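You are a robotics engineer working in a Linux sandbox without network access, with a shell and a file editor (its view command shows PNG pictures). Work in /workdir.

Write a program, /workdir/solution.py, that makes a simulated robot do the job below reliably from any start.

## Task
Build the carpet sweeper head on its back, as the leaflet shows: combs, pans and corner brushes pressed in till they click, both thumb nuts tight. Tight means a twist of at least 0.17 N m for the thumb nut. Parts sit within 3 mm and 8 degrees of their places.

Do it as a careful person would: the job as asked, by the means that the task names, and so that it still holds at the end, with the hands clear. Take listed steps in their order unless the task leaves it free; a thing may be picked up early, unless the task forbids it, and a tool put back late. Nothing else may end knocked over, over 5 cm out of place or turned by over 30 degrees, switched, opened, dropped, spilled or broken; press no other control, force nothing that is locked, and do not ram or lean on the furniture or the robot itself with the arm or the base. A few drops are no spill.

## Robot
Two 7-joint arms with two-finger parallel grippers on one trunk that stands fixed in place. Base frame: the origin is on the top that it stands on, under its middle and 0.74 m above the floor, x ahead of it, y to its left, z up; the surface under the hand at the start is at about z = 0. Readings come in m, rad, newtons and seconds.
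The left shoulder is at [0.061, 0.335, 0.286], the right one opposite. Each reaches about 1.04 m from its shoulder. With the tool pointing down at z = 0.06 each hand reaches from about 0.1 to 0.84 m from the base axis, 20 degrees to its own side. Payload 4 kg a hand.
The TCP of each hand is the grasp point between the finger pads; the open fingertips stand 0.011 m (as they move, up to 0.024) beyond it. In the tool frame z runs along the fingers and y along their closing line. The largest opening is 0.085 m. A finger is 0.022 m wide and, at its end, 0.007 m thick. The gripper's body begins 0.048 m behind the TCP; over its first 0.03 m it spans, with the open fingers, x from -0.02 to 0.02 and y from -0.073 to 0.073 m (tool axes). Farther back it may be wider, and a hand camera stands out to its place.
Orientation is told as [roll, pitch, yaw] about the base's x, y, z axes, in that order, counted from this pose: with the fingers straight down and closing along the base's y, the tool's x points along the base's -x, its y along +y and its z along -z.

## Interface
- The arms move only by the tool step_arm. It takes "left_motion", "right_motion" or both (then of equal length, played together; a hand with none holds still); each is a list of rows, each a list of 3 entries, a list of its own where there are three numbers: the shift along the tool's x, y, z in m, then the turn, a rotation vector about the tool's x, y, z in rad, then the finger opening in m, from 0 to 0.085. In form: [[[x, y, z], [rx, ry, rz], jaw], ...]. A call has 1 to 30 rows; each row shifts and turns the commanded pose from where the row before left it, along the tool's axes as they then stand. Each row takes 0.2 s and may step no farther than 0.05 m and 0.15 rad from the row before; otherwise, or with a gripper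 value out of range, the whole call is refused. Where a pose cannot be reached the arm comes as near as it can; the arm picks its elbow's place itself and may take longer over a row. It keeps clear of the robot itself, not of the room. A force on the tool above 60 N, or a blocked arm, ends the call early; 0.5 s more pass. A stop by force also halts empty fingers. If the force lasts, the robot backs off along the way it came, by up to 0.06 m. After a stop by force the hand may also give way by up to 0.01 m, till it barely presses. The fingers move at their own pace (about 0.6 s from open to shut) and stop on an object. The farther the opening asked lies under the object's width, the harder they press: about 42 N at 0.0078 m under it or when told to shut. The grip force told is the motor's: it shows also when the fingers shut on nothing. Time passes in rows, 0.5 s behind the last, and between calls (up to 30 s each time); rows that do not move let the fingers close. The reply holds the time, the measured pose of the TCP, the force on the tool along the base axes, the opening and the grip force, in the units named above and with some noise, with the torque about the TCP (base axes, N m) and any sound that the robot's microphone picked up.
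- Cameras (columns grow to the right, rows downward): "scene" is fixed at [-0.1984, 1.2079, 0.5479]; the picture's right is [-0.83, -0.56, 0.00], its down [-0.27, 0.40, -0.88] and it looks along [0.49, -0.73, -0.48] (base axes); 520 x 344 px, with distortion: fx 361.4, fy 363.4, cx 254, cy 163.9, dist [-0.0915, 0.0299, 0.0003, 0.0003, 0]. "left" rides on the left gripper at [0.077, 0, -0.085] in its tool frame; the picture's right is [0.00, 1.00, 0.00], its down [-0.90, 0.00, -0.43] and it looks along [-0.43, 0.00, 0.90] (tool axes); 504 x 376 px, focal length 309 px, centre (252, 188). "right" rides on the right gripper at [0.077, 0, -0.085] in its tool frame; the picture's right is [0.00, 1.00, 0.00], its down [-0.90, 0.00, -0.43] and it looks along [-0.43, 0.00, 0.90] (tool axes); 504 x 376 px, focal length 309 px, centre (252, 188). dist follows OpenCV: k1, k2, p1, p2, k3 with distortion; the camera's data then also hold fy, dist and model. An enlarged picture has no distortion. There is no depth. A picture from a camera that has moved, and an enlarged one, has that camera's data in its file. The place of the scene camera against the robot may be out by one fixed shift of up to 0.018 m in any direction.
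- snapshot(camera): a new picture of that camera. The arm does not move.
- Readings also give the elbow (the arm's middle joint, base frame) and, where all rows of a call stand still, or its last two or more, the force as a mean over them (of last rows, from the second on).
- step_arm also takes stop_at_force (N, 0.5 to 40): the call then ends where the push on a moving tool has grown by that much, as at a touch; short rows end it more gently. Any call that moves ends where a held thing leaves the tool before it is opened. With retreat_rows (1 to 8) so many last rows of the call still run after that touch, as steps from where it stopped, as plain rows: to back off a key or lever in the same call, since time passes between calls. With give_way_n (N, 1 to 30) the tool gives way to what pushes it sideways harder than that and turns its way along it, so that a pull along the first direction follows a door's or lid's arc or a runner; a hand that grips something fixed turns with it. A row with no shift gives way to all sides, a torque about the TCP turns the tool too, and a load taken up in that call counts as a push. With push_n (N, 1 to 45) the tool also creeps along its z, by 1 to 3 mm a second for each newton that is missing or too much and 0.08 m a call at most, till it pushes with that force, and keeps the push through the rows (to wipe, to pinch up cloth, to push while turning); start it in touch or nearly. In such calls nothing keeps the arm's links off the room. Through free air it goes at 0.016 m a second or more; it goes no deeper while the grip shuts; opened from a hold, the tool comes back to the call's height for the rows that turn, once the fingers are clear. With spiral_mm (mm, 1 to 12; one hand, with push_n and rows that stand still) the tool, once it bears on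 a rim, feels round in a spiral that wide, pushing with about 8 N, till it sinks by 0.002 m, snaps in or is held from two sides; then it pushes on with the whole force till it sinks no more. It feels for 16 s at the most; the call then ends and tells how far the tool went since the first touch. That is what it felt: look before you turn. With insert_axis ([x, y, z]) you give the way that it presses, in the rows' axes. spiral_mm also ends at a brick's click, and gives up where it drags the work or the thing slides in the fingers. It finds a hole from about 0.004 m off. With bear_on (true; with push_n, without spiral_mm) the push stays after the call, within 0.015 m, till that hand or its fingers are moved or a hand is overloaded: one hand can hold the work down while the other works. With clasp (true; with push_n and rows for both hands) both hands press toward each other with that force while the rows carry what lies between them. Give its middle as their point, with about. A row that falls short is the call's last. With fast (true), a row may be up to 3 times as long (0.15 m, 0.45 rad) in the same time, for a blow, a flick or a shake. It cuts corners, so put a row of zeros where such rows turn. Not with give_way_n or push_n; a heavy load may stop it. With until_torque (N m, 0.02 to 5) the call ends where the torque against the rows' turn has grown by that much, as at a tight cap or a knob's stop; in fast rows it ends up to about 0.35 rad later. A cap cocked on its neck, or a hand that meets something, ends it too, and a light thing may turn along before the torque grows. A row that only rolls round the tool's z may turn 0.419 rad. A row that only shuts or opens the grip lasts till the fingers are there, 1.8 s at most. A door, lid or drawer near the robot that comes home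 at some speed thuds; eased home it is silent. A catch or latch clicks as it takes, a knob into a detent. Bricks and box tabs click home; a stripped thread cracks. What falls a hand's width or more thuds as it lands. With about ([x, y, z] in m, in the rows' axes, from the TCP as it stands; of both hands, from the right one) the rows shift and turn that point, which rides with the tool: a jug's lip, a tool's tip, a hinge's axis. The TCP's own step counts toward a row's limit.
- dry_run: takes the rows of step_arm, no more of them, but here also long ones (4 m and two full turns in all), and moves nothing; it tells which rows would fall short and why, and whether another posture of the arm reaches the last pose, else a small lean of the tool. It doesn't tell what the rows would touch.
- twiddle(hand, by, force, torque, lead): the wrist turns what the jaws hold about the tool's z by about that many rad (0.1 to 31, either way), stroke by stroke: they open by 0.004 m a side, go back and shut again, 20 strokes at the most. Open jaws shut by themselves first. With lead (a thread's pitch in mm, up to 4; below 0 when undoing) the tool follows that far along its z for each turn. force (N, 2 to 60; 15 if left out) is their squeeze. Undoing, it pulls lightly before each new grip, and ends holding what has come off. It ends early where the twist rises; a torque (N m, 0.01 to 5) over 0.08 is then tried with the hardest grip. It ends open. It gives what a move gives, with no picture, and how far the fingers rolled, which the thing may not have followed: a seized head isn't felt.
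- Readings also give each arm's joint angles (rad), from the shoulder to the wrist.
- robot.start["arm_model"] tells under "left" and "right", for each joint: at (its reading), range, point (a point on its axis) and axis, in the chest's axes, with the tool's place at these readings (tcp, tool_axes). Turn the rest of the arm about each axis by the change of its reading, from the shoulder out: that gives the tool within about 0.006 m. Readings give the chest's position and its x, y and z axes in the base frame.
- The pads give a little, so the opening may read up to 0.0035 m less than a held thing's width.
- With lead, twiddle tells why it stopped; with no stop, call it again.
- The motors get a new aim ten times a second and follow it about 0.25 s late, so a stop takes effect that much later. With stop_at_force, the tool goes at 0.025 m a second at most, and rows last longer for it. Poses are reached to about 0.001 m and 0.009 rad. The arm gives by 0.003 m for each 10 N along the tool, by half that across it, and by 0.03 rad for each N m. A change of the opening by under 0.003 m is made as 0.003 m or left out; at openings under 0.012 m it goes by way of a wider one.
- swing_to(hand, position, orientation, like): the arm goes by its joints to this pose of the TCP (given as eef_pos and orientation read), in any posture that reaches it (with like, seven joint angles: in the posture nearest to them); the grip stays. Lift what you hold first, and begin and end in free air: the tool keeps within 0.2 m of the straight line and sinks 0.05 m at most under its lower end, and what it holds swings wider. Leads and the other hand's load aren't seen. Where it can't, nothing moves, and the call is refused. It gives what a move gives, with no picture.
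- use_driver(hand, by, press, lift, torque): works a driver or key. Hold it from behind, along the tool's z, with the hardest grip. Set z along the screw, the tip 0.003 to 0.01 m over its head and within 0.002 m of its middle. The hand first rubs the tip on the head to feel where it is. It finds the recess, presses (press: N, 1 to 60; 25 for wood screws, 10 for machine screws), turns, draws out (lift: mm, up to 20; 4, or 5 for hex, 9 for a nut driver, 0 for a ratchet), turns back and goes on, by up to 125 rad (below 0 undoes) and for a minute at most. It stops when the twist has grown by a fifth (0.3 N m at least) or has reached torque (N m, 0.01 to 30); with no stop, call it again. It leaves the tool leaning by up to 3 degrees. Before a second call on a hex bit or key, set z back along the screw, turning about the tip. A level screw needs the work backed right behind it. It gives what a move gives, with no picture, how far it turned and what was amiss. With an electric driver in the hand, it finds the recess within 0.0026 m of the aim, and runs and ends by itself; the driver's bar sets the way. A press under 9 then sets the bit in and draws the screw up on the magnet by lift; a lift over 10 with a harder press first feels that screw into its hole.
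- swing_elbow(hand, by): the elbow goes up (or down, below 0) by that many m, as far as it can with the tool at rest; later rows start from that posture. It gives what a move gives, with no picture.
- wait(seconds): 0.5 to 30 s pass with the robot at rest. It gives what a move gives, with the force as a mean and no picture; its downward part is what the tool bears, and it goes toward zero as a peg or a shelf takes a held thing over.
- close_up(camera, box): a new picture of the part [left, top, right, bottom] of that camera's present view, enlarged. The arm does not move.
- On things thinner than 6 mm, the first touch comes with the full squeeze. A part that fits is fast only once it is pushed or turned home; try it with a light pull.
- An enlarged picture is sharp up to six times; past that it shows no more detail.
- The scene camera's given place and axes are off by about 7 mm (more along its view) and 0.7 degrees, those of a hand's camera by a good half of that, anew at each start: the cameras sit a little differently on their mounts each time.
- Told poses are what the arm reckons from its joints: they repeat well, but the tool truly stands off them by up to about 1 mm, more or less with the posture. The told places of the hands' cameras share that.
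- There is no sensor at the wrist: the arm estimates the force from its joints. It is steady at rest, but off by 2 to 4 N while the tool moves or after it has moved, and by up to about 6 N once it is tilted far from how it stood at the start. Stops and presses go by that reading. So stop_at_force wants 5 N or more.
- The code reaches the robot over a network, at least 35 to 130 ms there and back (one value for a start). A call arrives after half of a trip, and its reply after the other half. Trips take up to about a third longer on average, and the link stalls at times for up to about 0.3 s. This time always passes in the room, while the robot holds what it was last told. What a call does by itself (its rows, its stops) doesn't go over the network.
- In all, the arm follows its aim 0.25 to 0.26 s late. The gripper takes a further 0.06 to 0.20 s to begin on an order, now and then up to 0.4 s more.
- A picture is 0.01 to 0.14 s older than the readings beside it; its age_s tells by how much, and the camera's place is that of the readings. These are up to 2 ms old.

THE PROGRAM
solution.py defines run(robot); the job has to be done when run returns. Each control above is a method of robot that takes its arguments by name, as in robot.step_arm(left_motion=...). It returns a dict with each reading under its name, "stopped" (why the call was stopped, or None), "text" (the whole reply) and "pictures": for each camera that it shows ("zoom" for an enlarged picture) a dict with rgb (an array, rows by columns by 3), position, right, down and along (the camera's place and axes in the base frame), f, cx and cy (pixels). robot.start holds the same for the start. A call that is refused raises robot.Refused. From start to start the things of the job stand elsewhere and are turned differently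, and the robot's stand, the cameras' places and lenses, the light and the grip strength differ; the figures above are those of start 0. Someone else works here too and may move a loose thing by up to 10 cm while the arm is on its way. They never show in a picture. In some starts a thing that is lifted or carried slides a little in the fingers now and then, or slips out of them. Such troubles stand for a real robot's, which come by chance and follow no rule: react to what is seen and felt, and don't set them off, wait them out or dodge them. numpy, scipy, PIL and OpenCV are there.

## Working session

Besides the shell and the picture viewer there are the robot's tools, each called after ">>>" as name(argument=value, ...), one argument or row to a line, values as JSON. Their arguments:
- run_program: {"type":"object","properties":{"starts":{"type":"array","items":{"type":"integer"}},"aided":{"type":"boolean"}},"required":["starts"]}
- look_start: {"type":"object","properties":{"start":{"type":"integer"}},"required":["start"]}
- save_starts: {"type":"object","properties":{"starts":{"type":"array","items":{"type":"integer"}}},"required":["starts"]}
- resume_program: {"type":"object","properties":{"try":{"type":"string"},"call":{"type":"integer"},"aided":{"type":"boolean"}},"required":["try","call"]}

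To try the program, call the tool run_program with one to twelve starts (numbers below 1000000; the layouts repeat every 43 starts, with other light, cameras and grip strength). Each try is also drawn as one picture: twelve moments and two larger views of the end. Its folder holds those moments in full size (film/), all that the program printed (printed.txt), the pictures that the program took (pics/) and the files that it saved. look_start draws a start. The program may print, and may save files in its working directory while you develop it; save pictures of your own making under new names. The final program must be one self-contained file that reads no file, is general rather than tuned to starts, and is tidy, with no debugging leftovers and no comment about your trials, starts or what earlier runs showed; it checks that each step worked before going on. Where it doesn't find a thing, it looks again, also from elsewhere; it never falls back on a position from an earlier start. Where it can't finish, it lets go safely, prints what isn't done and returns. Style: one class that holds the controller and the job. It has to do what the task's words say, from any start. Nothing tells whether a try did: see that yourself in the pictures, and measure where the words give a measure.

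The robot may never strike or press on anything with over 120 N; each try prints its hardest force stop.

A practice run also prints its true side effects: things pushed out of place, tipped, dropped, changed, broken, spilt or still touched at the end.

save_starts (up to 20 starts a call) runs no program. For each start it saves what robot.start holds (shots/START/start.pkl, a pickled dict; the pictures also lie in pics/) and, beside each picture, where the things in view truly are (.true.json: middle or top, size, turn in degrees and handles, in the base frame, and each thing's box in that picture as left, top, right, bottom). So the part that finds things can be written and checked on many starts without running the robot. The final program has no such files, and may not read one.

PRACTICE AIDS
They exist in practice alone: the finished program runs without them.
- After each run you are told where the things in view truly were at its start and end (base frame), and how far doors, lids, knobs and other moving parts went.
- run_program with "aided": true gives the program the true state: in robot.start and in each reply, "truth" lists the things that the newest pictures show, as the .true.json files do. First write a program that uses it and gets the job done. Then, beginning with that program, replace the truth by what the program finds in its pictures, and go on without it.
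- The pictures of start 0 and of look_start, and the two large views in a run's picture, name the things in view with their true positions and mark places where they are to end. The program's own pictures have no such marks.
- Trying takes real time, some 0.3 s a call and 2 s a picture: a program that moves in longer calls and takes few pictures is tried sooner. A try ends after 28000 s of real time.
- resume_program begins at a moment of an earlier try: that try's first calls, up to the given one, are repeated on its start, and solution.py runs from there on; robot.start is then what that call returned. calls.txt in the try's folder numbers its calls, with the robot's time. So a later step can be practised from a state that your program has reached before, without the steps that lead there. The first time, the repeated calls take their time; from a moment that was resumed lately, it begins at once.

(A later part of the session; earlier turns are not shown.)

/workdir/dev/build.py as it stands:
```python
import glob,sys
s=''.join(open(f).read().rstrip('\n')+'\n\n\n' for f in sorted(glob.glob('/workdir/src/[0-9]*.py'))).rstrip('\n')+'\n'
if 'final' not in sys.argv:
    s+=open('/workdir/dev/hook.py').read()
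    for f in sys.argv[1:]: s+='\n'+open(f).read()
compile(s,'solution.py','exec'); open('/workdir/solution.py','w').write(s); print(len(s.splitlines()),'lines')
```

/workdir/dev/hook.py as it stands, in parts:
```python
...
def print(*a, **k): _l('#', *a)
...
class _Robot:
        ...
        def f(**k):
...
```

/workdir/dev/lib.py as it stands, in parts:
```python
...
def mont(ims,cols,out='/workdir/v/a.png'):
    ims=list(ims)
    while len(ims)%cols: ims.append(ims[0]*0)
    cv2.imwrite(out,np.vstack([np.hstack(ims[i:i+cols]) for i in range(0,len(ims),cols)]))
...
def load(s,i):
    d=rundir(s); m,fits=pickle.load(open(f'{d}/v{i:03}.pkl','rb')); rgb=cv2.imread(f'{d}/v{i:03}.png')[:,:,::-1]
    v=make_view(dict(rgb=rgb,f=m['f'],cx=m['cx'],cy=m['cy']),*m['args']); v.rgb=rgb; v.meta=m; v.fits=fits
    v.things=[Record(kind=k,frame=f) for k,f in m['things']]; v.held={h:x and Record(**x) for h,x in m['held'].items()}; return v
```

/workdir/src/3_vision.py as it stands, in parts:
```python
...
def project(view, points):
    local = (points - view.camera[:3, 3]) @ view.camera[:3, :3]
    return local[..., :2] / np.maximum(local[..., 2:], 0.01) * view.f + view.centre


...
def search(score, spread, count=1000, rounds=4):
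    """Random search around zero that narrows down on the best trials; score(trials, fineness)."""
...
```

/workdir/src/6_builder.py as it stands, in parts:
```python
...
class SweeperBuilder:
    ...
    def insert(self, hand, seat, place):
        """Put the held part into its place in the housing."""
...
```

View /workdir/v/a.png

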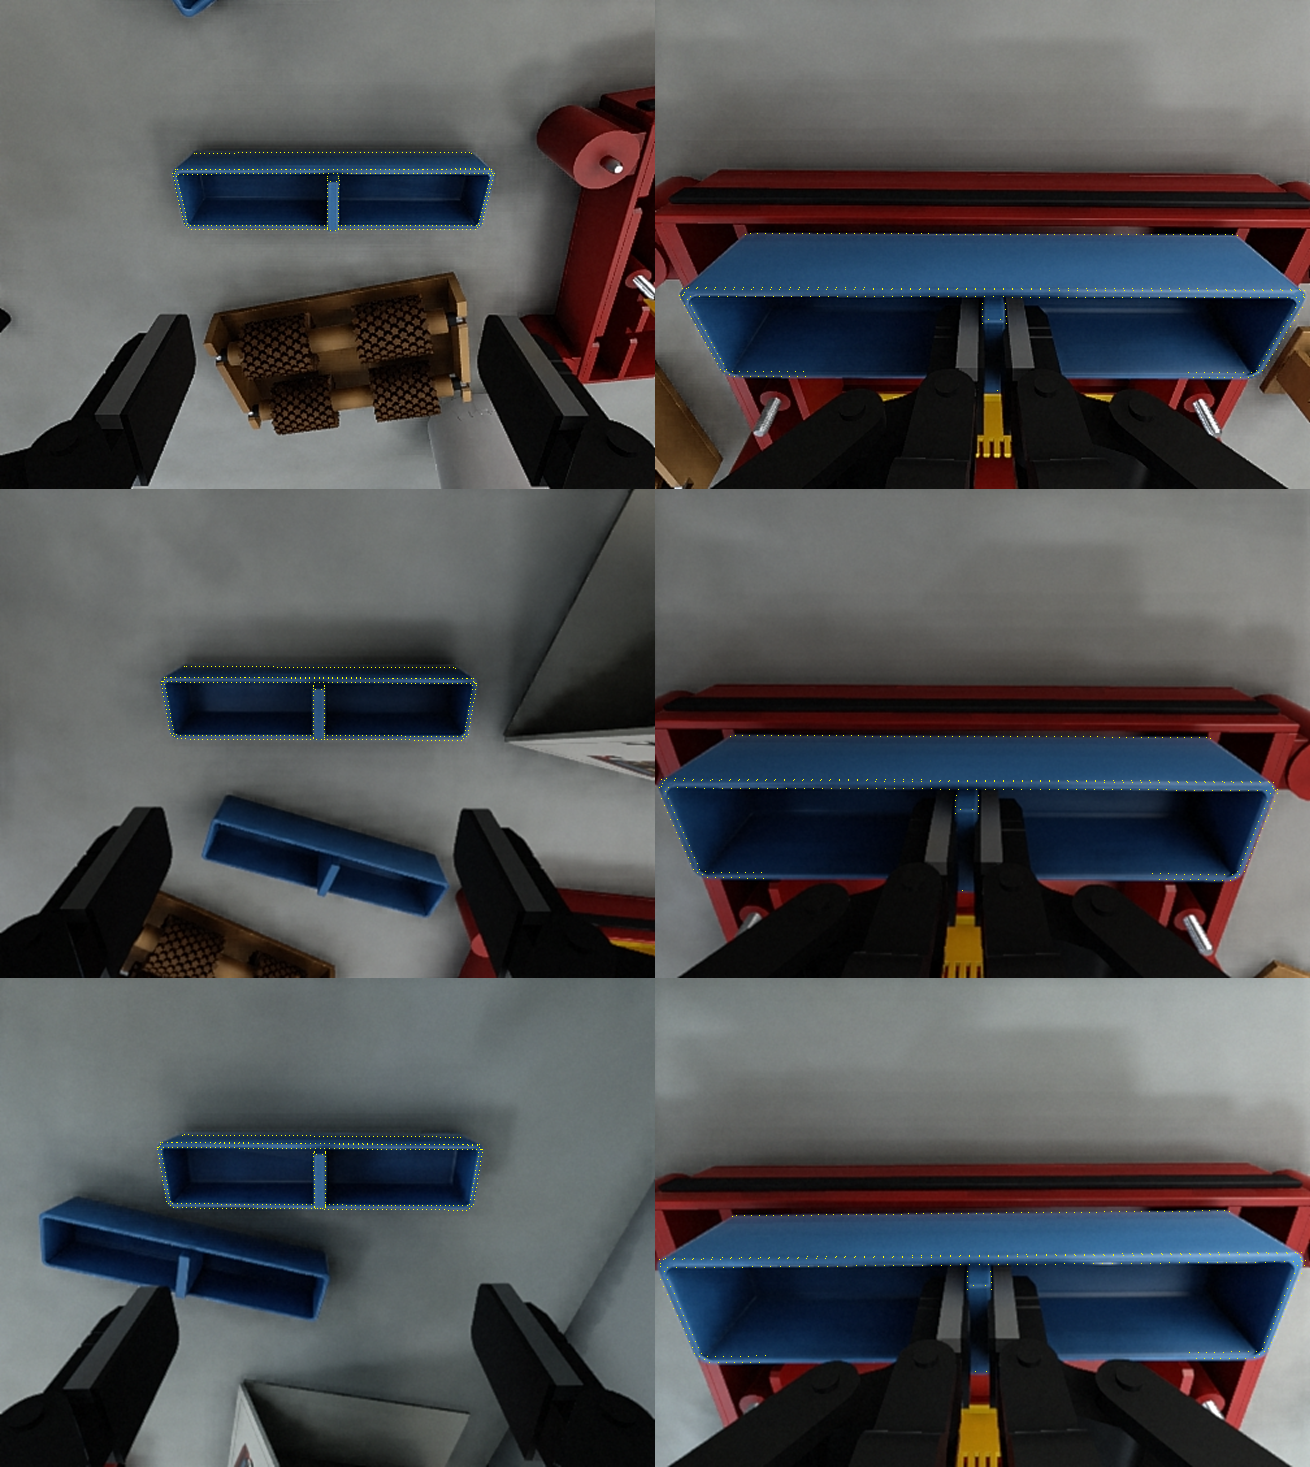

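```bash
cd /workdir; python3 dev/build.py
```

```text
1308 lines
```

>>> run_program(
  starts=[1,16,20,2,4,5],
)

```text
start 1: the program ran to its end; ended at 1089 s after 614 calls; force stops 0; side effects: none; picture: runs/011_start1/film.png
truly, at the start (base frame, m): sweeper housing middle [0.268, 0.157, 0.03], turned 90.0 degrees; brush roller middle [0.157, 0.439, 0.028], turned -86.0 degrees; wheel guard middle [0.56, -0.195, 0.004], turned 1.0 degrees; brush roller middle [0.229, 0.443, 0.028], turned -86.0 degrees; wheel guard middle [0.332, -0.173, 0.004], turned 6.0 degrees; sweeper wheel middle [0.249, -0.031, 0.03], turned -93.0 degrees; sweeper wheel middle [0.246, -0.083, 0.03], turned -93.0 degrees; sweeper wheel middle [0.244, -0.135, 0.03], turned -93.0 degrees; sweeper wheel middle [0.24, -0.187, 0.03], turned -93.0 degrees; brush comb middle [0.439, 0.291, 0.019], turned -76.0 degrees; dust pan middle [0.34, 0.427, 0.02], turned -99.0 degrees; thumb nut middle [0.473, -0.397, 0.005], turned -67.0 degrees; brush comb middle [0.439, 0.037, 0.005], turned -113.0 degrees; dust pan middle [0.522, 0.492, 0.02], turned -157.0 degrees; thumb nut middle [0.462, -0.276, 0.005], turned -84.0 degrees; corner brush middle [0.327, -0.051, 0.01], turned 74.0 degrees
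truly, at the end (base frame, m): sweeper housing middle [0.265, 0.156, 0.03], turned 90.0 degrees; brush roller middle [0.287, 0.155, 0.04], turned 90.0 degrees; wheel guard middle [0.264, 0.257, 0.048], turned 91.0 degrees; brush roller middle [0.242, 0.155, 0.04], turned 90.0 degrees; wheel guard middle [0.265, 0.056, 0.048], turned 91.0 degrees; sweeper wheel middle [0.211, 0.256, 0.04], turned -89.0 degrees; sweeper wheel middle [0.214, 0.056, 0.04], turned -90.0 degrees; sweeper wheel middle [0.316, 0.257, 0.04], turned -88.0 degrees; sweeper wheel middle [0.317, 0.056, 0.04], turned -89.0 degrees; brush comb middle [0.312, 0.157, 0.023], turned -90.0 degrees; dust pan middle [0.189, 0.156, 0.024], turned -89.0 degrees; thumb nut middle [0.269, 0.23, 0.045], turned -146.0 degrees; brush comb middle [0.218, 0.156, 0.023], turned 91.0 degrees; dust pan middle [0.34, 0.157, 0.024], turned 90.0 degrees; thumb nut middle [0.265, 0.056, 0.057], turned 122.0 degrees; corner brush middle [0.346, 0.022, 0.054], turned 14.0 degrees
 real 1249

start 16: the program ran to its end; ended at 1258 s after 593 calls; force stops 1, the hardest at 62 N; side effects: none; picture: runs/011_start16/film.png
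truly, at the start (base frame, m): sweeper housing middle [0.297, 0.142, 0.03], turned 99.0 degrees; brush roller middle [0.176, 0.483, 0.028], turned -107.0 degrees; wheel guard middle [0.39, -0.085, 0.004], turned -90.0 degrees; brush roller middle [0.245, 0.462, 0.028], turned -107.0 degrees; wheel guard middle [0.329, -0.201, 0.004], turned 176.0 degrees; sweeper wheel middle [0.213, -0.074, 0.03], turned -106.0 degrees; sweeper wheel middle [0.199, -0.124, 0.03], turned -106.0 degrees; sweeper wheel middle [0.185, -0.174, 0.03], turned -106.0 degrees; sweeper wheel middle [0.17, -0.224, 0.03], turned -106.0 degrees; brush comb middle [0.461, 0.266, 0.019], turned -91.0 degrees; dust pan middle [0.375, 0.417, 0.02], turned -93.0 degrees; thumb nut middle [0.307, -0.334, 0.005], turned -67.0 degrees; brush comb middle [0.459, 0.073, 0.019], turned -89.0 degrees; dust pan middle [0.49, 0.457, 0.02], turned 107.0 degrees; thumb nut middle [0.437, -0.25, 0.005], turned -63.0 degrees; corner brush middle [0.456, -0.149, 0.01], turned -17.0 degrees
truly, at the end (base frame, m): sweeper housing middle [0.302, 0.148, 0.03], turned 97.0 degrees; brush roller middle [0.324, 0.151, 0.04], turned 97.0 degrees; wheel guard middle [0.29, 0.248, 0.048], turned -83.0 degrees; brush roller middle [0.279, 0.146, 0.04], turned 96.0 degrees; wheel guard middle [0.313, 0.05, 0.048], turned -83.0 degrees; sweeper wheel middle [0.239, 0.242, 0.04], turned -83.0 degrees; sweeper wheel middle [0.342, 0.254, 0.04], turned -84.0 degrees; sweeper wheel middle [0.261, 0.043, 0.04], turned -84.0 degrees; sweeper wheel middle [0.365, 0.056, 0.04], turned -83.0 degrees; brush comb middle [0.348, 0.154, 0.023], turned -83.0 degrees; dust pan middle [0.227, 0.14, 0.024], turned -83.0 degrees;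 thumb nut middle [0.313, 0.049, 0.057], turned 41.0 degrees; brush comb middle [0.255, 0.143, 0.023], turned -83.0 degrees; dust pan middle [0.377, 0.157, 0.024], turned 97.0 degrees; thumb nut middle [0.29, 0.248, 0.058], turned 153.0 degrees; corner brush middle [0.207, 0.273, 0.054], turned -32.0 degrees
 real 1476

start 20: the program ran to its end; ended at 1221 s after 588 calls; force stops 0; side effects: none; picture: runs/011_start20/film.png
truly, at the start (base frame, m): sweeper housing middle [0.312, 0.125, 0.03], turned -90.0 degrees; brush roller middle [0.174, 0.496, 0.028], turned -124.0 degrees; wheel guard middle [0.418, -0.155, 0.004], turned -5.0 degrees; brush roller middle [0.234, 0.456, 0.028], turned -124.0 degrees; wheel guard middle [0.518, -0.151, 0.004], turned 175.0 degrees; sweeper wheel middle [0.286, -0.097, 0.03], turned -85.0 degrees; sweeper wheel middle [0.291, -0.149, 0.03], turned -85.0 degrees; sweeper wheel middle [0.295, -0.201, 0.03], turned -85.0 degrees; sweeper wheel middle [0.298, -0.253, 0.03], turned -85.0 degrees; brush comb middle [0.471, 0.31, 0.019], turned -86.0 degrees; dust pan middle [0.528, 0.563, 0.02], turned -168.0 degrees; thumb nut middle [0.385, -0.288, 0.005], turned 33.0 degrees; brush comb middle [0.465, 0.049, 0.019], turned -95.0 degrees; dust pan middle [0.461, 0.488, 0.02], turned -2.0 degrees; thumb nut middle [0.215, -0.316, 0.005], turned -163.0 degrees; corner brush middle [0.173, 0.074, 0.01], turned 131.0 degrees
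truly, at the end (base frame, m): sweeper housing middle [0.314, 0.127, 0.03], turned -91.0 degrees; brush roller middle [0.337, 0.127, 0.04], turned 89.0 degrees; wheel guard middle [0.316, 0.227, 0.048], turned -92.0 degrees; brush roller middle [0.292, 0.129, 0.04], turned 88.0 degrees; wheel guard middle [0.312, 0.027, 0.048], turned -92.0 degrees; sweeper wheel middle [0.265, 0.229, 0.04], turned -91.0 degrees; sweeper wheel middle [0.368, 0.226, 0.04], turned -92.0 degrees; sweeper wheel middle [0.26, 0.03, 0.04], turned -91.0 degrees; sweeper wheel middle [0.363, 0.026, 0.04], turned -92.0 degrees; brush comb middle [0.361, 0.126, 0.023], turned -91.0 degrees; dust pan middle [0.239, 0.129, 0.024], turned 89.0 degrees; thumb nut middle [0.312, 0.027, 0.057], turned 46.0 degrees; brush comb middle [0.267, 0.129, 0.023], turned -91.0 degrees; dust pan middle [0.39, 0.125, 0.024], turned -91.0 degrees; thumb nut middle [0.317, 0.227, 0.058], turned 74.0 degrees; corner brush middle [0.238, 0.257, 0.06], turned -161.0 degrees
lse: b.run()
          ~~~~~^^
  File "solution.py", line 1250, in run
    filled = self.install(open_seats)
  File "solution.py", line 1241, in install
    self.pick_up(parts[i], plans[i][j])
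    ~~~~~~~~~~~~^^^^^^^^^^^^^^^^^^^^^^^
  File "solution.py", line 1082, in pick_up
    hand, grip = plan.hand, plan.grip
                 ^^^^^^^^^
AttributeError: 'NoneType' object has no attribute 'hand'

 real 1462

start 2: the program ran to its end; ended at 609 s after 422 calls; force stops 0; side effects: sweeper guard0 is still touched; sweeper nut0 is still touched; picture: runs/011_start2/film.png
truly, at the start (base frame, m): sweeper housing middle [0.276, 0.24, 0.03], turned 97.0 degrees; brush roller middle [0.218, 0.529, 0.028], turned -84.0 degrees; wheel guard middle [0.413, 0.008, 0.004], turned -97.0 degrees; brush roller middle [0.29, 0.537, 0.028], turned -84.0 degrees; wheel guard middle [0.403, -0.059, 0.004], turned -82.0 degrees; sweeper wheel middle [0.225, 0.002, 0.03], turned -93.0 degrees; sweeper wheel middle [0.223, -0.05, 0.03], turned -93.0 degrees; sweeper wheel middle [0.22, -0.102, 0.03], turned -93.0 degrees; sweeper wheel middle [0.217, -0.154, 0.03], turned -93.0 degrees; brush comb middle [0.437, 0.349, 0.019], turned -89.0 degrees; dust pan middle [0.374, 0.606, 0.02], turned -97.0 degrees; thumb nut middle [0.652, -0.14, 0.005], turned 32.0 degrees; brush comb middle [0.458, 0.154, 0.019], turned -83.0 degrees; dust pan middle [0.459, 0.592, 0.02], turned -98.0 degrees; thumb nut middle [0.6, -0.005, 0.005], turned -13.0 degrees; corner brush middle [0.419, -0.219, 0.01], turned -132.0 degrees
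truly, at the end (base frame, m): sweeper housing middle [0.276, 0.242, 0.03], turned 97.0 degrees; brush roller middle [0.298, 0.245, 0.04], turned -83.0 degrees; wheel guard middle [0.264, 0.334, 0.058], turned -83.0 degrees; brush roller middle [0.253, 0.239, 0.04], turned 97.0 degrees; wheel guard middle [0.495, -0.098, 0.004], turned -82.0 degrees; sweeper wheel middle [0.212, 0.335, 0.04], turned -83.0 degrees; sweeper wheel middle [0.314, 0.349, 0.04], turned -83.0 degrees; sweeper wheel middle [0.237, 0.136, 0.04], turned -83.0 degrees; brush comb middle [0.322, 0.248, 0.023], turned 97.0 degrees; dust pan middle [0.201, 0.232, 0.024], turned -83.0 degrees; thumb nut middle [0.263, 0.342, 0.079], turned 134.0 degrees; brush comb middle [0.229, 0.236, 0.023], turned -83.0 degrees; dust pan middle [0.351, 0.251, 0.024], turned -83.0 degrees; corner brush middle [0.353, -0.189, 0.01], turned -36.0 degrees; corner brush middle [0.042, 0.091, 0.01], turned -101.0 degrees; roller holder middle [0.253, 0.533, 0.016], turned -84.0 degrees
^^^^^^^^^^^^^^^^
  File "solution.py", line 906, in settle
    self.go(hand, self.tool(hand) @ pose(gain * miss[:3, 3], gain * turn_of(miss)), rest=1)
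    ~~~~~~~^^^^^^^^^^^^^^^^^^^^^^^^^^^^^^^^^^^^^^^^^^^^^^^^^^^^^^^^^^^^^^^^^^^^^^^^^^^^^^^^
  File "solution.py", line 898, in go
    raise Trouble(f"the {hand} hand was stopped on its way")
<run_path>.Trouble: the right hand was stopped on its way

 real 616

start 4: the program ran to its end; ended at 1202 s after 573 calls; force stops 0; side effects: none; picture: runs/011_start4/film.png
truly, at the start (base frame, m): sweeper housing middle [0.268, 0.235, 0.03], turned -91.0 degrees; brush roller middle [0.078, 0.547, 0.028], turned -93.0 degrees; wheel guard middle [0.03, 0.18, 0.004], turned -169.0 degrees; brush roller middle [0.15, 0.543, 0.028], turned -93.0 degrees; wheel guard middle [0.205, -0.225, 0.004], turned -96.0 degrees; sweeper wheel middle [0.181, -0.098, 0.03], turned -92.0 degrees; sweeper wheel middle [0.178, -0.15, 0.03], turned -92.0 degrees; brush comb middle [0.394, 0.368, 0.019], turned -90.0 degrees; dust pan middle [0.274, 0.514, 0.02], turned -109.0 degrees; thumb nut middle [0.497, -0.086, 0.005], turned -113.0 degrees; brush comb middle [0.425, 0.088, 0.019], turned -89.0 degrees; dust pan middle [0.453, 0.586, 0.02], turned 123.0 degrees; thumb nut middle [0.547, -0.112, 0.005], turned 149.0 degrees; corner brush middle [0.372, -0.037, 0.01], turned -14.0 degrees; corner brush middle [0.362, -0.109, 0.01], turned 100.0 degrees; corner brush middle [0.429, -0.066, 0.01], turned -25.0 degrees
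truly, at the end (base frame, m): sweeper housing middle [0.263, 0.229, 0.03], turned -91.0 degrees; brush roller middle [0.286, 0.229, 0.04], turned 89.0 degrees; wheel guard middle [0.261, 0.129, 0.048], turned 89.0 degrees; brush roller middle [0.241, 0.23, 0.04], turned 89.0 degrees; wheel guard middle [0.266, 0.329, 0.048], turned -91.0 degrees; sweeper wheel middle [0.209, 0.131, 0.04], turned -91.0 degrees; sweeper wheel middle [0.214, 0.33, 0.04], turned -91.0 degrees; sweeper wheel middle [0.318, 0.329, 0.04], turned -92.0 degrees; sweeper wheel middle [0.313, 0.128, 0.04], turned -91.0 degrees; brush comb middle [0.31, 0.228, 0.023], turned 89.0 degrees; dust pan middle [0.187, 0.231, 0.024], turned -91.0 degrees; thumb nut middle [0.261, 0.129, 0.057], turned -117.0 degrees; brush comb middle [0.216, 0.23, 0.023], turned -91.0 degrees; dust pan middle [0.339, 0.228, 0.024], turned 89.0 degrees; thumb nut middle [0.266, 0.329, 0.057], turned -178.0 degrees; corner brush middle [0.346, 0.363, 0.055], turned 144.0 degrees
 real 1497

start 5: the program ran to its end; ended at 1285 s after 617 calls; force stops 0; side effects: none; picture: runs/011_start5/film.png
truly, at the start (base frame, m): sweeper housing middle [0.284, 0.184, 0.03], turned -89.0 degrees; brush roller middle [0.137, 0.486, 0.028], turned -72.0 degrees; wheel guard middle [0.09, 0.163, 0.004], turned -139.0 degrees; brush roller middle [0.206, 0.508, 0.028], turned -72.0 degrees; wheel guard middle [0.388, -0.06, 0.004], turned 97.0 degrees; sweeper wheel middle [0.222, -0.004, 0.03], turned -96.0 degrees; sweeper wheel middle [0.217, -0.056, 0.03], turned -96.0 degrees; sweeper wheel middle [0.211, -0.108, 0.03], turned -96.0 degrees; sweeper wheel middle [0.205, -0.159, 0.03],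 turned -96.0 degrees; brush comb middle [0.418, 0.314, 0.019], turned -92.0 degrees; dust pan middle [0.328, 0.461, 0.02], turned -80.0 degrees; brush comb middle [0.412, 0.073, 0.019], turned -90.0 degrees; dust pan middle [0.486, 0.534, 0.02], turned 158.0 degrees; thumb nut middle [0.526, -0.116, 0.005], turned 34.0 degrees; corner brush middle [0.188, -0.233, 0.01], turned -122.0 degrees; corner brush middle [0.249, -0.215, 0.01], turned -155.0 degrees
truly, at the end (base frame, m): sweeper housing middle [0.276, 0.185, 0.03], turned -92.0 degrees; brush roller middle [0.299, 0.185, 0.04], turned 88.0 degrees; wheel guard middle [0.272, 0.085, 0.048], turned 88.0 degrees; brush roller middle [0.254, 0.186, 0.04], turned 88.0 degrees; wheel guard middle [0.409, 0.284, 0.038], turned 92.0 degrees; sweeper wheel middle [0.228, 0.287, 0.04], turned -91.0 degrees; sweeper wheel middle [0.221, 0.086, 0.04], turned -91.0 degrees; sweeper wheel middle [0.332, 0.284, 0.04], turned -92.0 degrees; sweeper wheel middle [0.325, 0.084, 0.04], turned -92.0 degrees; brush comb middle [0.323, 0.184, 0.023], turned 88.0 degrees; dust pan middle [0.201, 0.188, 0.024], turned -92.0 degrees; thumb nut middle [0.273, 0.085, 0.057], turned 108.0 degrees; brush comb middle [0.229, 0.187, 0.023], turned -92.0 degrees; dust pan middle [0.352, 0.183, 0.024], turned 88.0 degrees; thumb nut middle [0.28, 0.285, 0.057], turned 22.0 degrees; corner brush middle [0.352, 0.048, 0.054], turned -117.0 degrees
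 real 1514
```

```bash
cd /workdir; cat > dev/brief.py <<'E'
import sys,re,glob
d=sorted(glob.glob(f'/workdir/runs/*_start{sys.argv[1]}'))[-1] if '_' not in sys.argv[1] else '/workdir/runs/'+sys.argv[1]
a=int(sys.argv[2]) if len(sys.argv)>2 else 0; b=int(sys.argv[3]) if len(sys.argv)>3 else 10**6; c=0
for l in open(d+'/log.txt'):
    m=re.match(r'c(\d+)',l); c=int(m[1]) if m else c
    if not a<=c<=b: continue
    l=l.rstrip().replace("the force on the tool changed by as much as was asked; the commanded pose now lies on the row's line, as far along as the tool got","TOUCH").replace('stopped in row','row').replace(' (left hand)','').replace(' (right hand)','').replace('; the commanded pose is now the measured one','')
    l=re.sub(r' +',' ',l)
    if len(sys.argv)>4 and not re.search(sys.argv[4],l): continue
    print(l[:400] if m or l[0]=='#' else f'  {l[:200]}')
E
python3 dev/brief.py 4 0 9999 '^#|heard|Trouble|twist|roll' | head -150; python3 dev/brief.py 4 0 9999 'insert n0'
```

```text
# contact [0.4 0.7 3.7]
# press 10 [0.5 0.9 3.7]
# press 16 [0.5 1. 3.6]
# press 22 [0.6 1.2 3.4]
# press 28 [0.7 1.2 3.3]
c57 t119 r insert/bear n4 [220.8 238.3 42.7] F [-1.35, -6.43, 26.96] o3.2 g58 heard: snap
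# press 34 [0.5 0.9 2.2]
c89 t172 l insert/feel n3 [315. 235.6 43.8] F [1.2, 1.9, -1.7] o3.2 g58 heard: snap | row 3: TOUCH
# contact [0.2 0.3 2.1]
# contact [ 0.1 -0. 1.2]
# press 10 [ 0.4 -0. 0.6]
c124 t218 l insert/bear n4 [346.6 235.9 47.9] F [0.27, 2.5, 11.11] o6.1 g61 heard: snap
# press 16 [ 0.1 -0.6 -0.7]
c152 t252 l insert/feel n4 [198.5 239. 55.3] F [1.8, 1.3, 1.1] o6.1 g62 heard: snap | row 4: TOUCH
# contact [0.2 0.2 0.7]
# contact [-0.6 -0.6 0.5]
# contact [-0. -0.7 0.9]
# contact [0.1 0.3 0.7]
# contact [-0.1 -0.4 0.9]
   fit roller q0.90 [ 0. 0.3 -0. ] [ 0. -0.1 0.2]
   fit roller q0.83 [-0. -0. -0.4] [-0. 0.1 -0.2]
   fit roller q0.79 [-0. 0. 0.] [-0. -0.1 -0. ]
# contact [-0.7 1.1 0.2]
   fit roller q0.84 [ 0.1 -0.2 -0.4] [ 0. -0.4 -0.1]
   fit roller q0.88 [ 0.2 0.7 -0.2] [-0. -0.2 -0.1]
   fit roller q0.84 [-0.1 -0.1 0. ] [0. 0.2 0. ]
   fit roller q0.83 [-0.1 0.2 0.3] [-0.1 -0.3 -0.1]
# contact [-0.7 0.3 -0.1]
   fit roller q0.75 [-0. -0. -0.3] [ 0. -0.4 -0.2]
# contact [-1. 0.4 -0.3]
# contact [0.1 0.3 0.9]
# contact [ 0.4 -0.3 8.7]
c396 t665 r insert n0 [262.7 137. 80.4] F [-0.03, 1.35, 0.93] o34.8 g0 fingers rolled: 14.835 | strokes: 6
# twiddle [-0.9 -0.4 6.2]
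c397 t735 r insert n0 [262.5 136.7 78.4] F [-0.18, 1.46, -0.07] o34.8 g0 fingers rolled: 15.708 | strokes: 6
# twiddle [-1.1 -0.7 4.2]
c398 t785 r insert n0 [263.9 136.6 78. ] F [0.36, 1.05, -0.42] o34.8 g0 fingers rolled: 7.191 | strokes: 5 | stopped: the twist at the wrist rose to the torque asked for
# twiddle [ 0.3 -0.8 3.8]
# contact [0.2 0.2 7.2]
c428 t882 r insert n0 [269.9 333.9 80.8] F [-1.28, 3.13, 1.83] o34.8 g0 fingers rolled: 15.359 | strokes: 6
# twiddle [ 0.3 -0.7 4.8]
c429 t952 r insert n0 [270.1 332.1 79.5] F [0.52, 1.73, 0.52] o34.8 g0 fingers rolled: 15.708 | strokes: 6
# twiddle [ 0.5 -2.5 3.5]
c430 t999 r insert n0 [268.9 332. 79.3] F [-0.42, 1.17, 0.47] o34.8 g0 fingers rolled: 6.51 | strokes: 5 | stopped: the twist at the wrist rose to the torque asked for
# twiddle [-0.7 -2.6 3.3]
# contact [-0.5 -2.9 7. ]
# press 10 [-0.3 -2.1 6.7]
# press 16 [-0.3 -2.1 6.5]
c460 t1038 r insert/bear n4 [179.6 95.5 70.6] F [-0.12, -0.8, 22.63] o27.6 g63 heard: snap
# press 22 [-0.2 -2.7 5.5]
# contact [ 0.6 -0.1 13. ]
# press 10 [ 0.5 -0.1 13. ]
# press 16 [ 0.5 -0.2 13. ]
# press 22 [ 0.4 -0.3 13. ]
# press 28 [ 0.5 -0.3 13. ]
# press 34 [ 0.2 -0.2 12.6]
# press 40 [ 0.2 -0.9 3.6]
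# press 46 [-0. -1.3 1. ]
# press 50 [-0. -1.3 1. ]
# contact [ 0.2 -0.1 11.5]
# press 10 [ 0.2 -0.1 11.5]
# press 16 [ 0.3 -0.1 11.5]
# press 22 [ 0.2 -0.5 11.2]
# press 28 [ 0.2 -1. 10.2]
# press 34 [ 0.2 -2.6 7.7]
# press 40 [-0.3 -3.1 2.9]
# press 46 [-0.3 -3.1 2.8]
# press 50 [-0.3 -3. 2.7]
# contact [-0.7 -0.1 10.7]
# press 10 [-0.6 0.1 10.6]
# press 16 [-0.3 1. 10.7]
# press 22 [-0.3 1.8 10. ]
# press 28 [-1.1 3.6 6.8]
# press 34 [-1.3 5.3 4. ]
# press 40 [-1.6 6.9 2. ]
# press 46 [-0.8 8.5 -1.8]
# press 50 [-0.8 8.7 -2. ]
c396 t665 r insert n0 [262.7 137. 80.4] F [-0.03, 1.35, 0.93] o34.8 g0 fingers rolled: 14.835 | strokes: 6
c397 t735 r insert n0 [262.5 136.7 78.4] F [-0.18, 1.46, -0.07] o34.8 g0 fingers rolled: 15.708 | strokes: 6
c398 t785 r insert n0 [263.9 136.6 78. ] F [0.36, 1.05, -0.42] o34.8 g0 fingers rolled: 7.191 | strokes: 5 | stopped: the twist at the wrist rose to the torque asked for
c428 t882 r insert n0 [269.9 333.9 80.8] F [-1.28, 3.13, 1.83] o34.8 g0 fingers rolled: 15.359 | strokes: 6
c429 t952 r insert n0 [270.1 332.1 79.5] F [0.52, 1.73, 0.52] o34.8 g0 fingers rolled: 15.708 | strokes: 6
c430 t999 r insert n0 [268.9 332. 79.3] F [-0.42, 1.17, 0.47] o34.8 g0 fingers rolled: 6.51 | strokes: 5 | stopped: the twist at the wrist rose to the torque asked for
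```

View /workdir/runs/011_start4/film.png

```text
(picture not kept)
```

```bash
cd /workdir; python3 dev/brief.py 4 431 9999 'view|fit|feel|set_jaw' | cut -c1-150; ls runs/011_start4/*.png | tail -3
```

```text
c431 t1000 r insert/let_go/set_jaw n2 [268.9 332. 79.3] F [-0.41, 1.01, 0.38] o30.0 g0
c434 view 64 insert/look
   fit housing mask q0.90 [-1.6 -3.3 -0.2] [ 0. -0. -0.1]
   fit housing q0.87 [ 0.2 -0.1 0. ] [-0. -0. 0.1]
   fit nut q0.82 [ 0.8 -0.3 3.9] [ 0.6 2.5 -0. ]
c437 view 65 pick_up/look
   fit brush mask q0.34 [-0.6 -0.9 0.4] [ 0. -0. -0.]
   fit brush q0.68 [-2. 2.7 -0. ] [ 0. -0. -0.]
c439 t1014 r pick_up/grasp/feel n9 [ 460.3 -142.5 26.2] F [0.5, 2.4, 0.8] o33.6 g0
c440 t1015 r pick_up/grasp/set_jaw n2 [ 460.3 -142.4 26.4] F [0.52, 2.25, 0.94] o27.6 g62
c444 view 66 insert/look
   fit brush q0.62 [ 1.6 0.1 -2.3] [-0. -0.6 0. ]
   fit housing mask q0.92 [-1.1 1. 0.2] [-0.1 0. 0.4]
   fit housing q0.69 [ 1.5 -0.6 0. ] [-0. -0. -0.5]
c450 view 67 insert/look
   fit brush q0.69 [ 1.1 -0.1 -1.9] [-0. 0.8 -0. ]
   fit housing mask q0.81 [-0.8 0.5 -0.3] [ 0.1 -0. 0.3]
   fit housing q0.80 [ 1.2 -1.1 -0.1] [ 0. 0. -0.5]
c457 t1034 r insert/feel n5 [179.3 95.3 72.1] F [1.5, 1.0, 0.8] o27.6 g63 row 3: TOUCH
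c462 t1041 r insert/let_go/set_jaw n2 [179.5 95.2 70.5] F [0.48, 2.13, 0.12] o33.6 g0
c465 view 68 insert/look
   fit housing mask q0.87 [-5. -3. 0.7] [-0.1 -0.1 1.4]
   fit housing q0.84 [ 2.1 -0.6 -0. ] [ 0. -0. -0.7]
   fit brush q0.67 [-2.9 0.9 -2.1] [-0.4 -1.7 0. ]
c472 view 69 pick_up/look
   fit brush mask q0.66 [ 2.3 0.3 -0.3] [0. 0. 0.]
   fit brush q0.71 [1.3 1. 0. ] [ 0. 0. -0.]
c474 t1067 l pick_up/grasp/feel n9 [ 362.8 -108.4 25.4] F [3.0, 0.1, 2.4] o34.4 g0
c475 t1069 l pick_up/grasp/set_jaw n2 [ 362.8 -108.3 25.3] F [2.97, 0.12, 2.48] o27.9 g62
c479 view 70 insert/look
   fit brush q0.71 [ 2.8 -0. -3.5] [ 0. 1.9 -0. ]
   fit housing mask q0.71 [-0.7 -1.1 0.1] [-0.1 0.1 0.2]
   fit housing q0.85 [ 0.4 -0.1 0.2] [-0. 0.1 -0.1]
c483 view 71 insert/look
   fit brush q0.73 [ 0.5 0.1 -0.9] [-0.1 0.1 0. ]
   fit housing mask q0.84 [-0.2 0.1 -0. ] [-0.1 0.2 0.1]
   fit housing q0.86 [ 0.2 -0.2 0.1] [ 0. 0. -0.1]
c486 t1082 l insert/feel n4 [338.6 93.5 79.4] F [3.9, 1.2, 2.3] o27.9 g63 row 2: TOUCH
c496 t1096 l insert/let_go/set_jaw n2 [337. 94.6 67.5] F [2.42, 0.23, 1.76] o34.0 g0
c499 view 72 insert/look
   fit housing mask q0.61 [-2.1 2.8 -1.3] [ 0. -0.2 0.2]
   fit housing q0.89 [ 1.4 -0.3 0. ] [-0. 0.1 -0.3]
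   fit brush q0.80 [2.2 1.4 5.8] [ 0.2 -0.7 0. ]
c502 view 73 pick_up/look
   fit brush mask q0.54 [ 1.6 -1.5 0.5] [0. 0. 0.]
   fit brush q0.83 [-0. -0.1 -0. ] [-0. -0. 0.]
c506 t1108 l pick_up/grasp/feel n9 [372.3 -38.9 27.1] F [3.1, -0.3, 2.6] o33.6 g0
c511 t1113 l pick_up/grasp/set_jaw n2 [372.2 -39. 27.2] F [3.87, -1.07, 1.23] o27.6 g63
c516 view 74 insert/look
   fit brush q0.62 [-0. 0.2 -1. ] [-0.1 2.2 0. ]
   fit housing mask q0.81 [-0.4 -0.7 -0.3] [ 0.1 -0. -0.1]
   fit housing q0.88 [0.5 0.3 0.2] [0. 0. 0.1]
c524 view 75 insert/look
   fit brush q0.60 [-0.6 0.2 -0.3] [-0.1 2.9 0. ]
   fit housing mask q0.85 [-0.7 0.6 0.5] [ 0.2 0.1 -0.2]
   fit housing q0.86 [ 0.5 -0. -0.1] [-0.1 -0. 0.1]
c527 t1135 l insert/feel n4 [347.1 364.2 81.1] F [3.8, -1.9, 0.9] o27.6 g63 row 2: TOUCH
c537 t1148 l insert/let_go/set_jaw n2 [344.2 361.2 75.2] F [4.89, -0.71, -0.12] o33.6 g0
c540 view 76 insert/look
   fit housing mask q0.88 [-0.7 -0.5 -1.6] [-0.1 -0.2 0.2]
   fit housing q0.90 [1.3 0.2 0.3] [0. 0. 0.]
   fit brush q0.80 [-0.9 1. 8.9] [-0. 0. 0.]
c545 view 77 pick_up/look
   fit brush mask q0.54 [-2.4 -0.9 0.3] [-0. 0. 0.]
   fit brush q0.79 [-1.5 2.6 0. ] [ 0. 0. -0.]
c547 t1166 r pick_up/grasp/feel n9 [426.3 -65.2 26.9] F [-1.3, 3.0, 0.1] o34.0 g0
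c550 t1170 r pick_up/grasp/set_jaw n2 [425.5 -64.4 27.9] F [-0.15, 2.88, -0.47] o27.9 g63
c555 view 78 insert/look
   fit brush q0.58 [-3.9 -0.3 -1. ] [0. 2.2 0. ]
   fit housing mask q0.68 [-0.5 0.5 0.8] [ 0.2 -0.2 -0.1]
   fit housing q0.75 [-0.3 0.1 0.3] [ 0. -0. -0.2]
c557 view 79 insert/look
   fit brush q0.52 [-0.2 0.1 -0.2] [-0.1 0.6 -0. ]
   fit housing mask q0.66 [0.8 0.4 0.4] [ 0.2 -0.1 0.5]
   fit housing q0.77 [-0.5 -0.2 -0.1] [-0.1 0. -0.4]
c560 t1184 r insert/feel n4 [185.3 369.6 81.8] F [-0.6, 1.4, -0.4] o27.9 g62 row 3: TOUCH
c570 t1199 r insert/let_go/set_jaw n2 [185.3 378.2 69.2] F [0.5, -0.08, -0.47] o33.6 g0
c573 view 80 insert/look
   fit housing mask q0.86 [ 0.5 -0.9 -0.5] [-0. 0.1 0.3]
   fit housing q0.86 [-0.4 -0. 0. ] [-0. 0. 0.]
   fit brush q0.53 [4. 1. 6.2] [-0.5 2.4 0. ]
runs/011_start4/v078.png
runs/011_start4/v079.png
runs/011_start4/v080.png
```

```bash
cd /workdir; cat > dev/crop.py <<'E'
import sys; sys.path.insert(0,'/workdir/dev')
from lib import *
# crop.py start kind halfwidth scale cols ids
s,kind,h,k,cols=sys.argv[1],sys.argv[2],int(sys.argv[3]),float(sys.argv[4]),int(sys.argv[5]); ims=[]
for a in sys.argv[6:]:
  r=a.rstrip('r').split('-')
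  for i in range(int(r[0]),int(r[-1])+1):
    v=load(s,i); f=[x for x in v.fits if x[0]==kind]
    c=project(v,f[-1][1][:3,3]) if f else np.array([252,188]); x0=int(np.clip(c[0]-h,0,504-2*h)); y0=int(np.clip(c[1]-h,0,376-2*h))
    im=cv2.resize(np.clip((v.rgb[y0:y0+2*h,x0:x0+2*h,::-1]/255.)**.7*290,0,255).astype('u1'),None,fx=k,fy=k,interpolation=cv2.INTER_CUBIC)
    if not a.endswith('r'):
      for kd,F,q,px in v.fits:
        for p in np.round((px-[x0,y0]+.5)*k-.5).astype(int):
            if (p>=0).all() and (p<len(im)-1).all(): im[p[1]:p[1]+2,p[0]:p[0]+2]=(255,255,0) if kd!=kind else (255,0,255)
    cv2.putText(im,f"{i} {v.meta['who'][:12]}",(2,12),0,.45,(255,255,255),1); ims.append(im)
mont(ims,cols)
E
python3 dev/crop.py 4 brush 65 3 4 65-76
```

```text
(no output)
```

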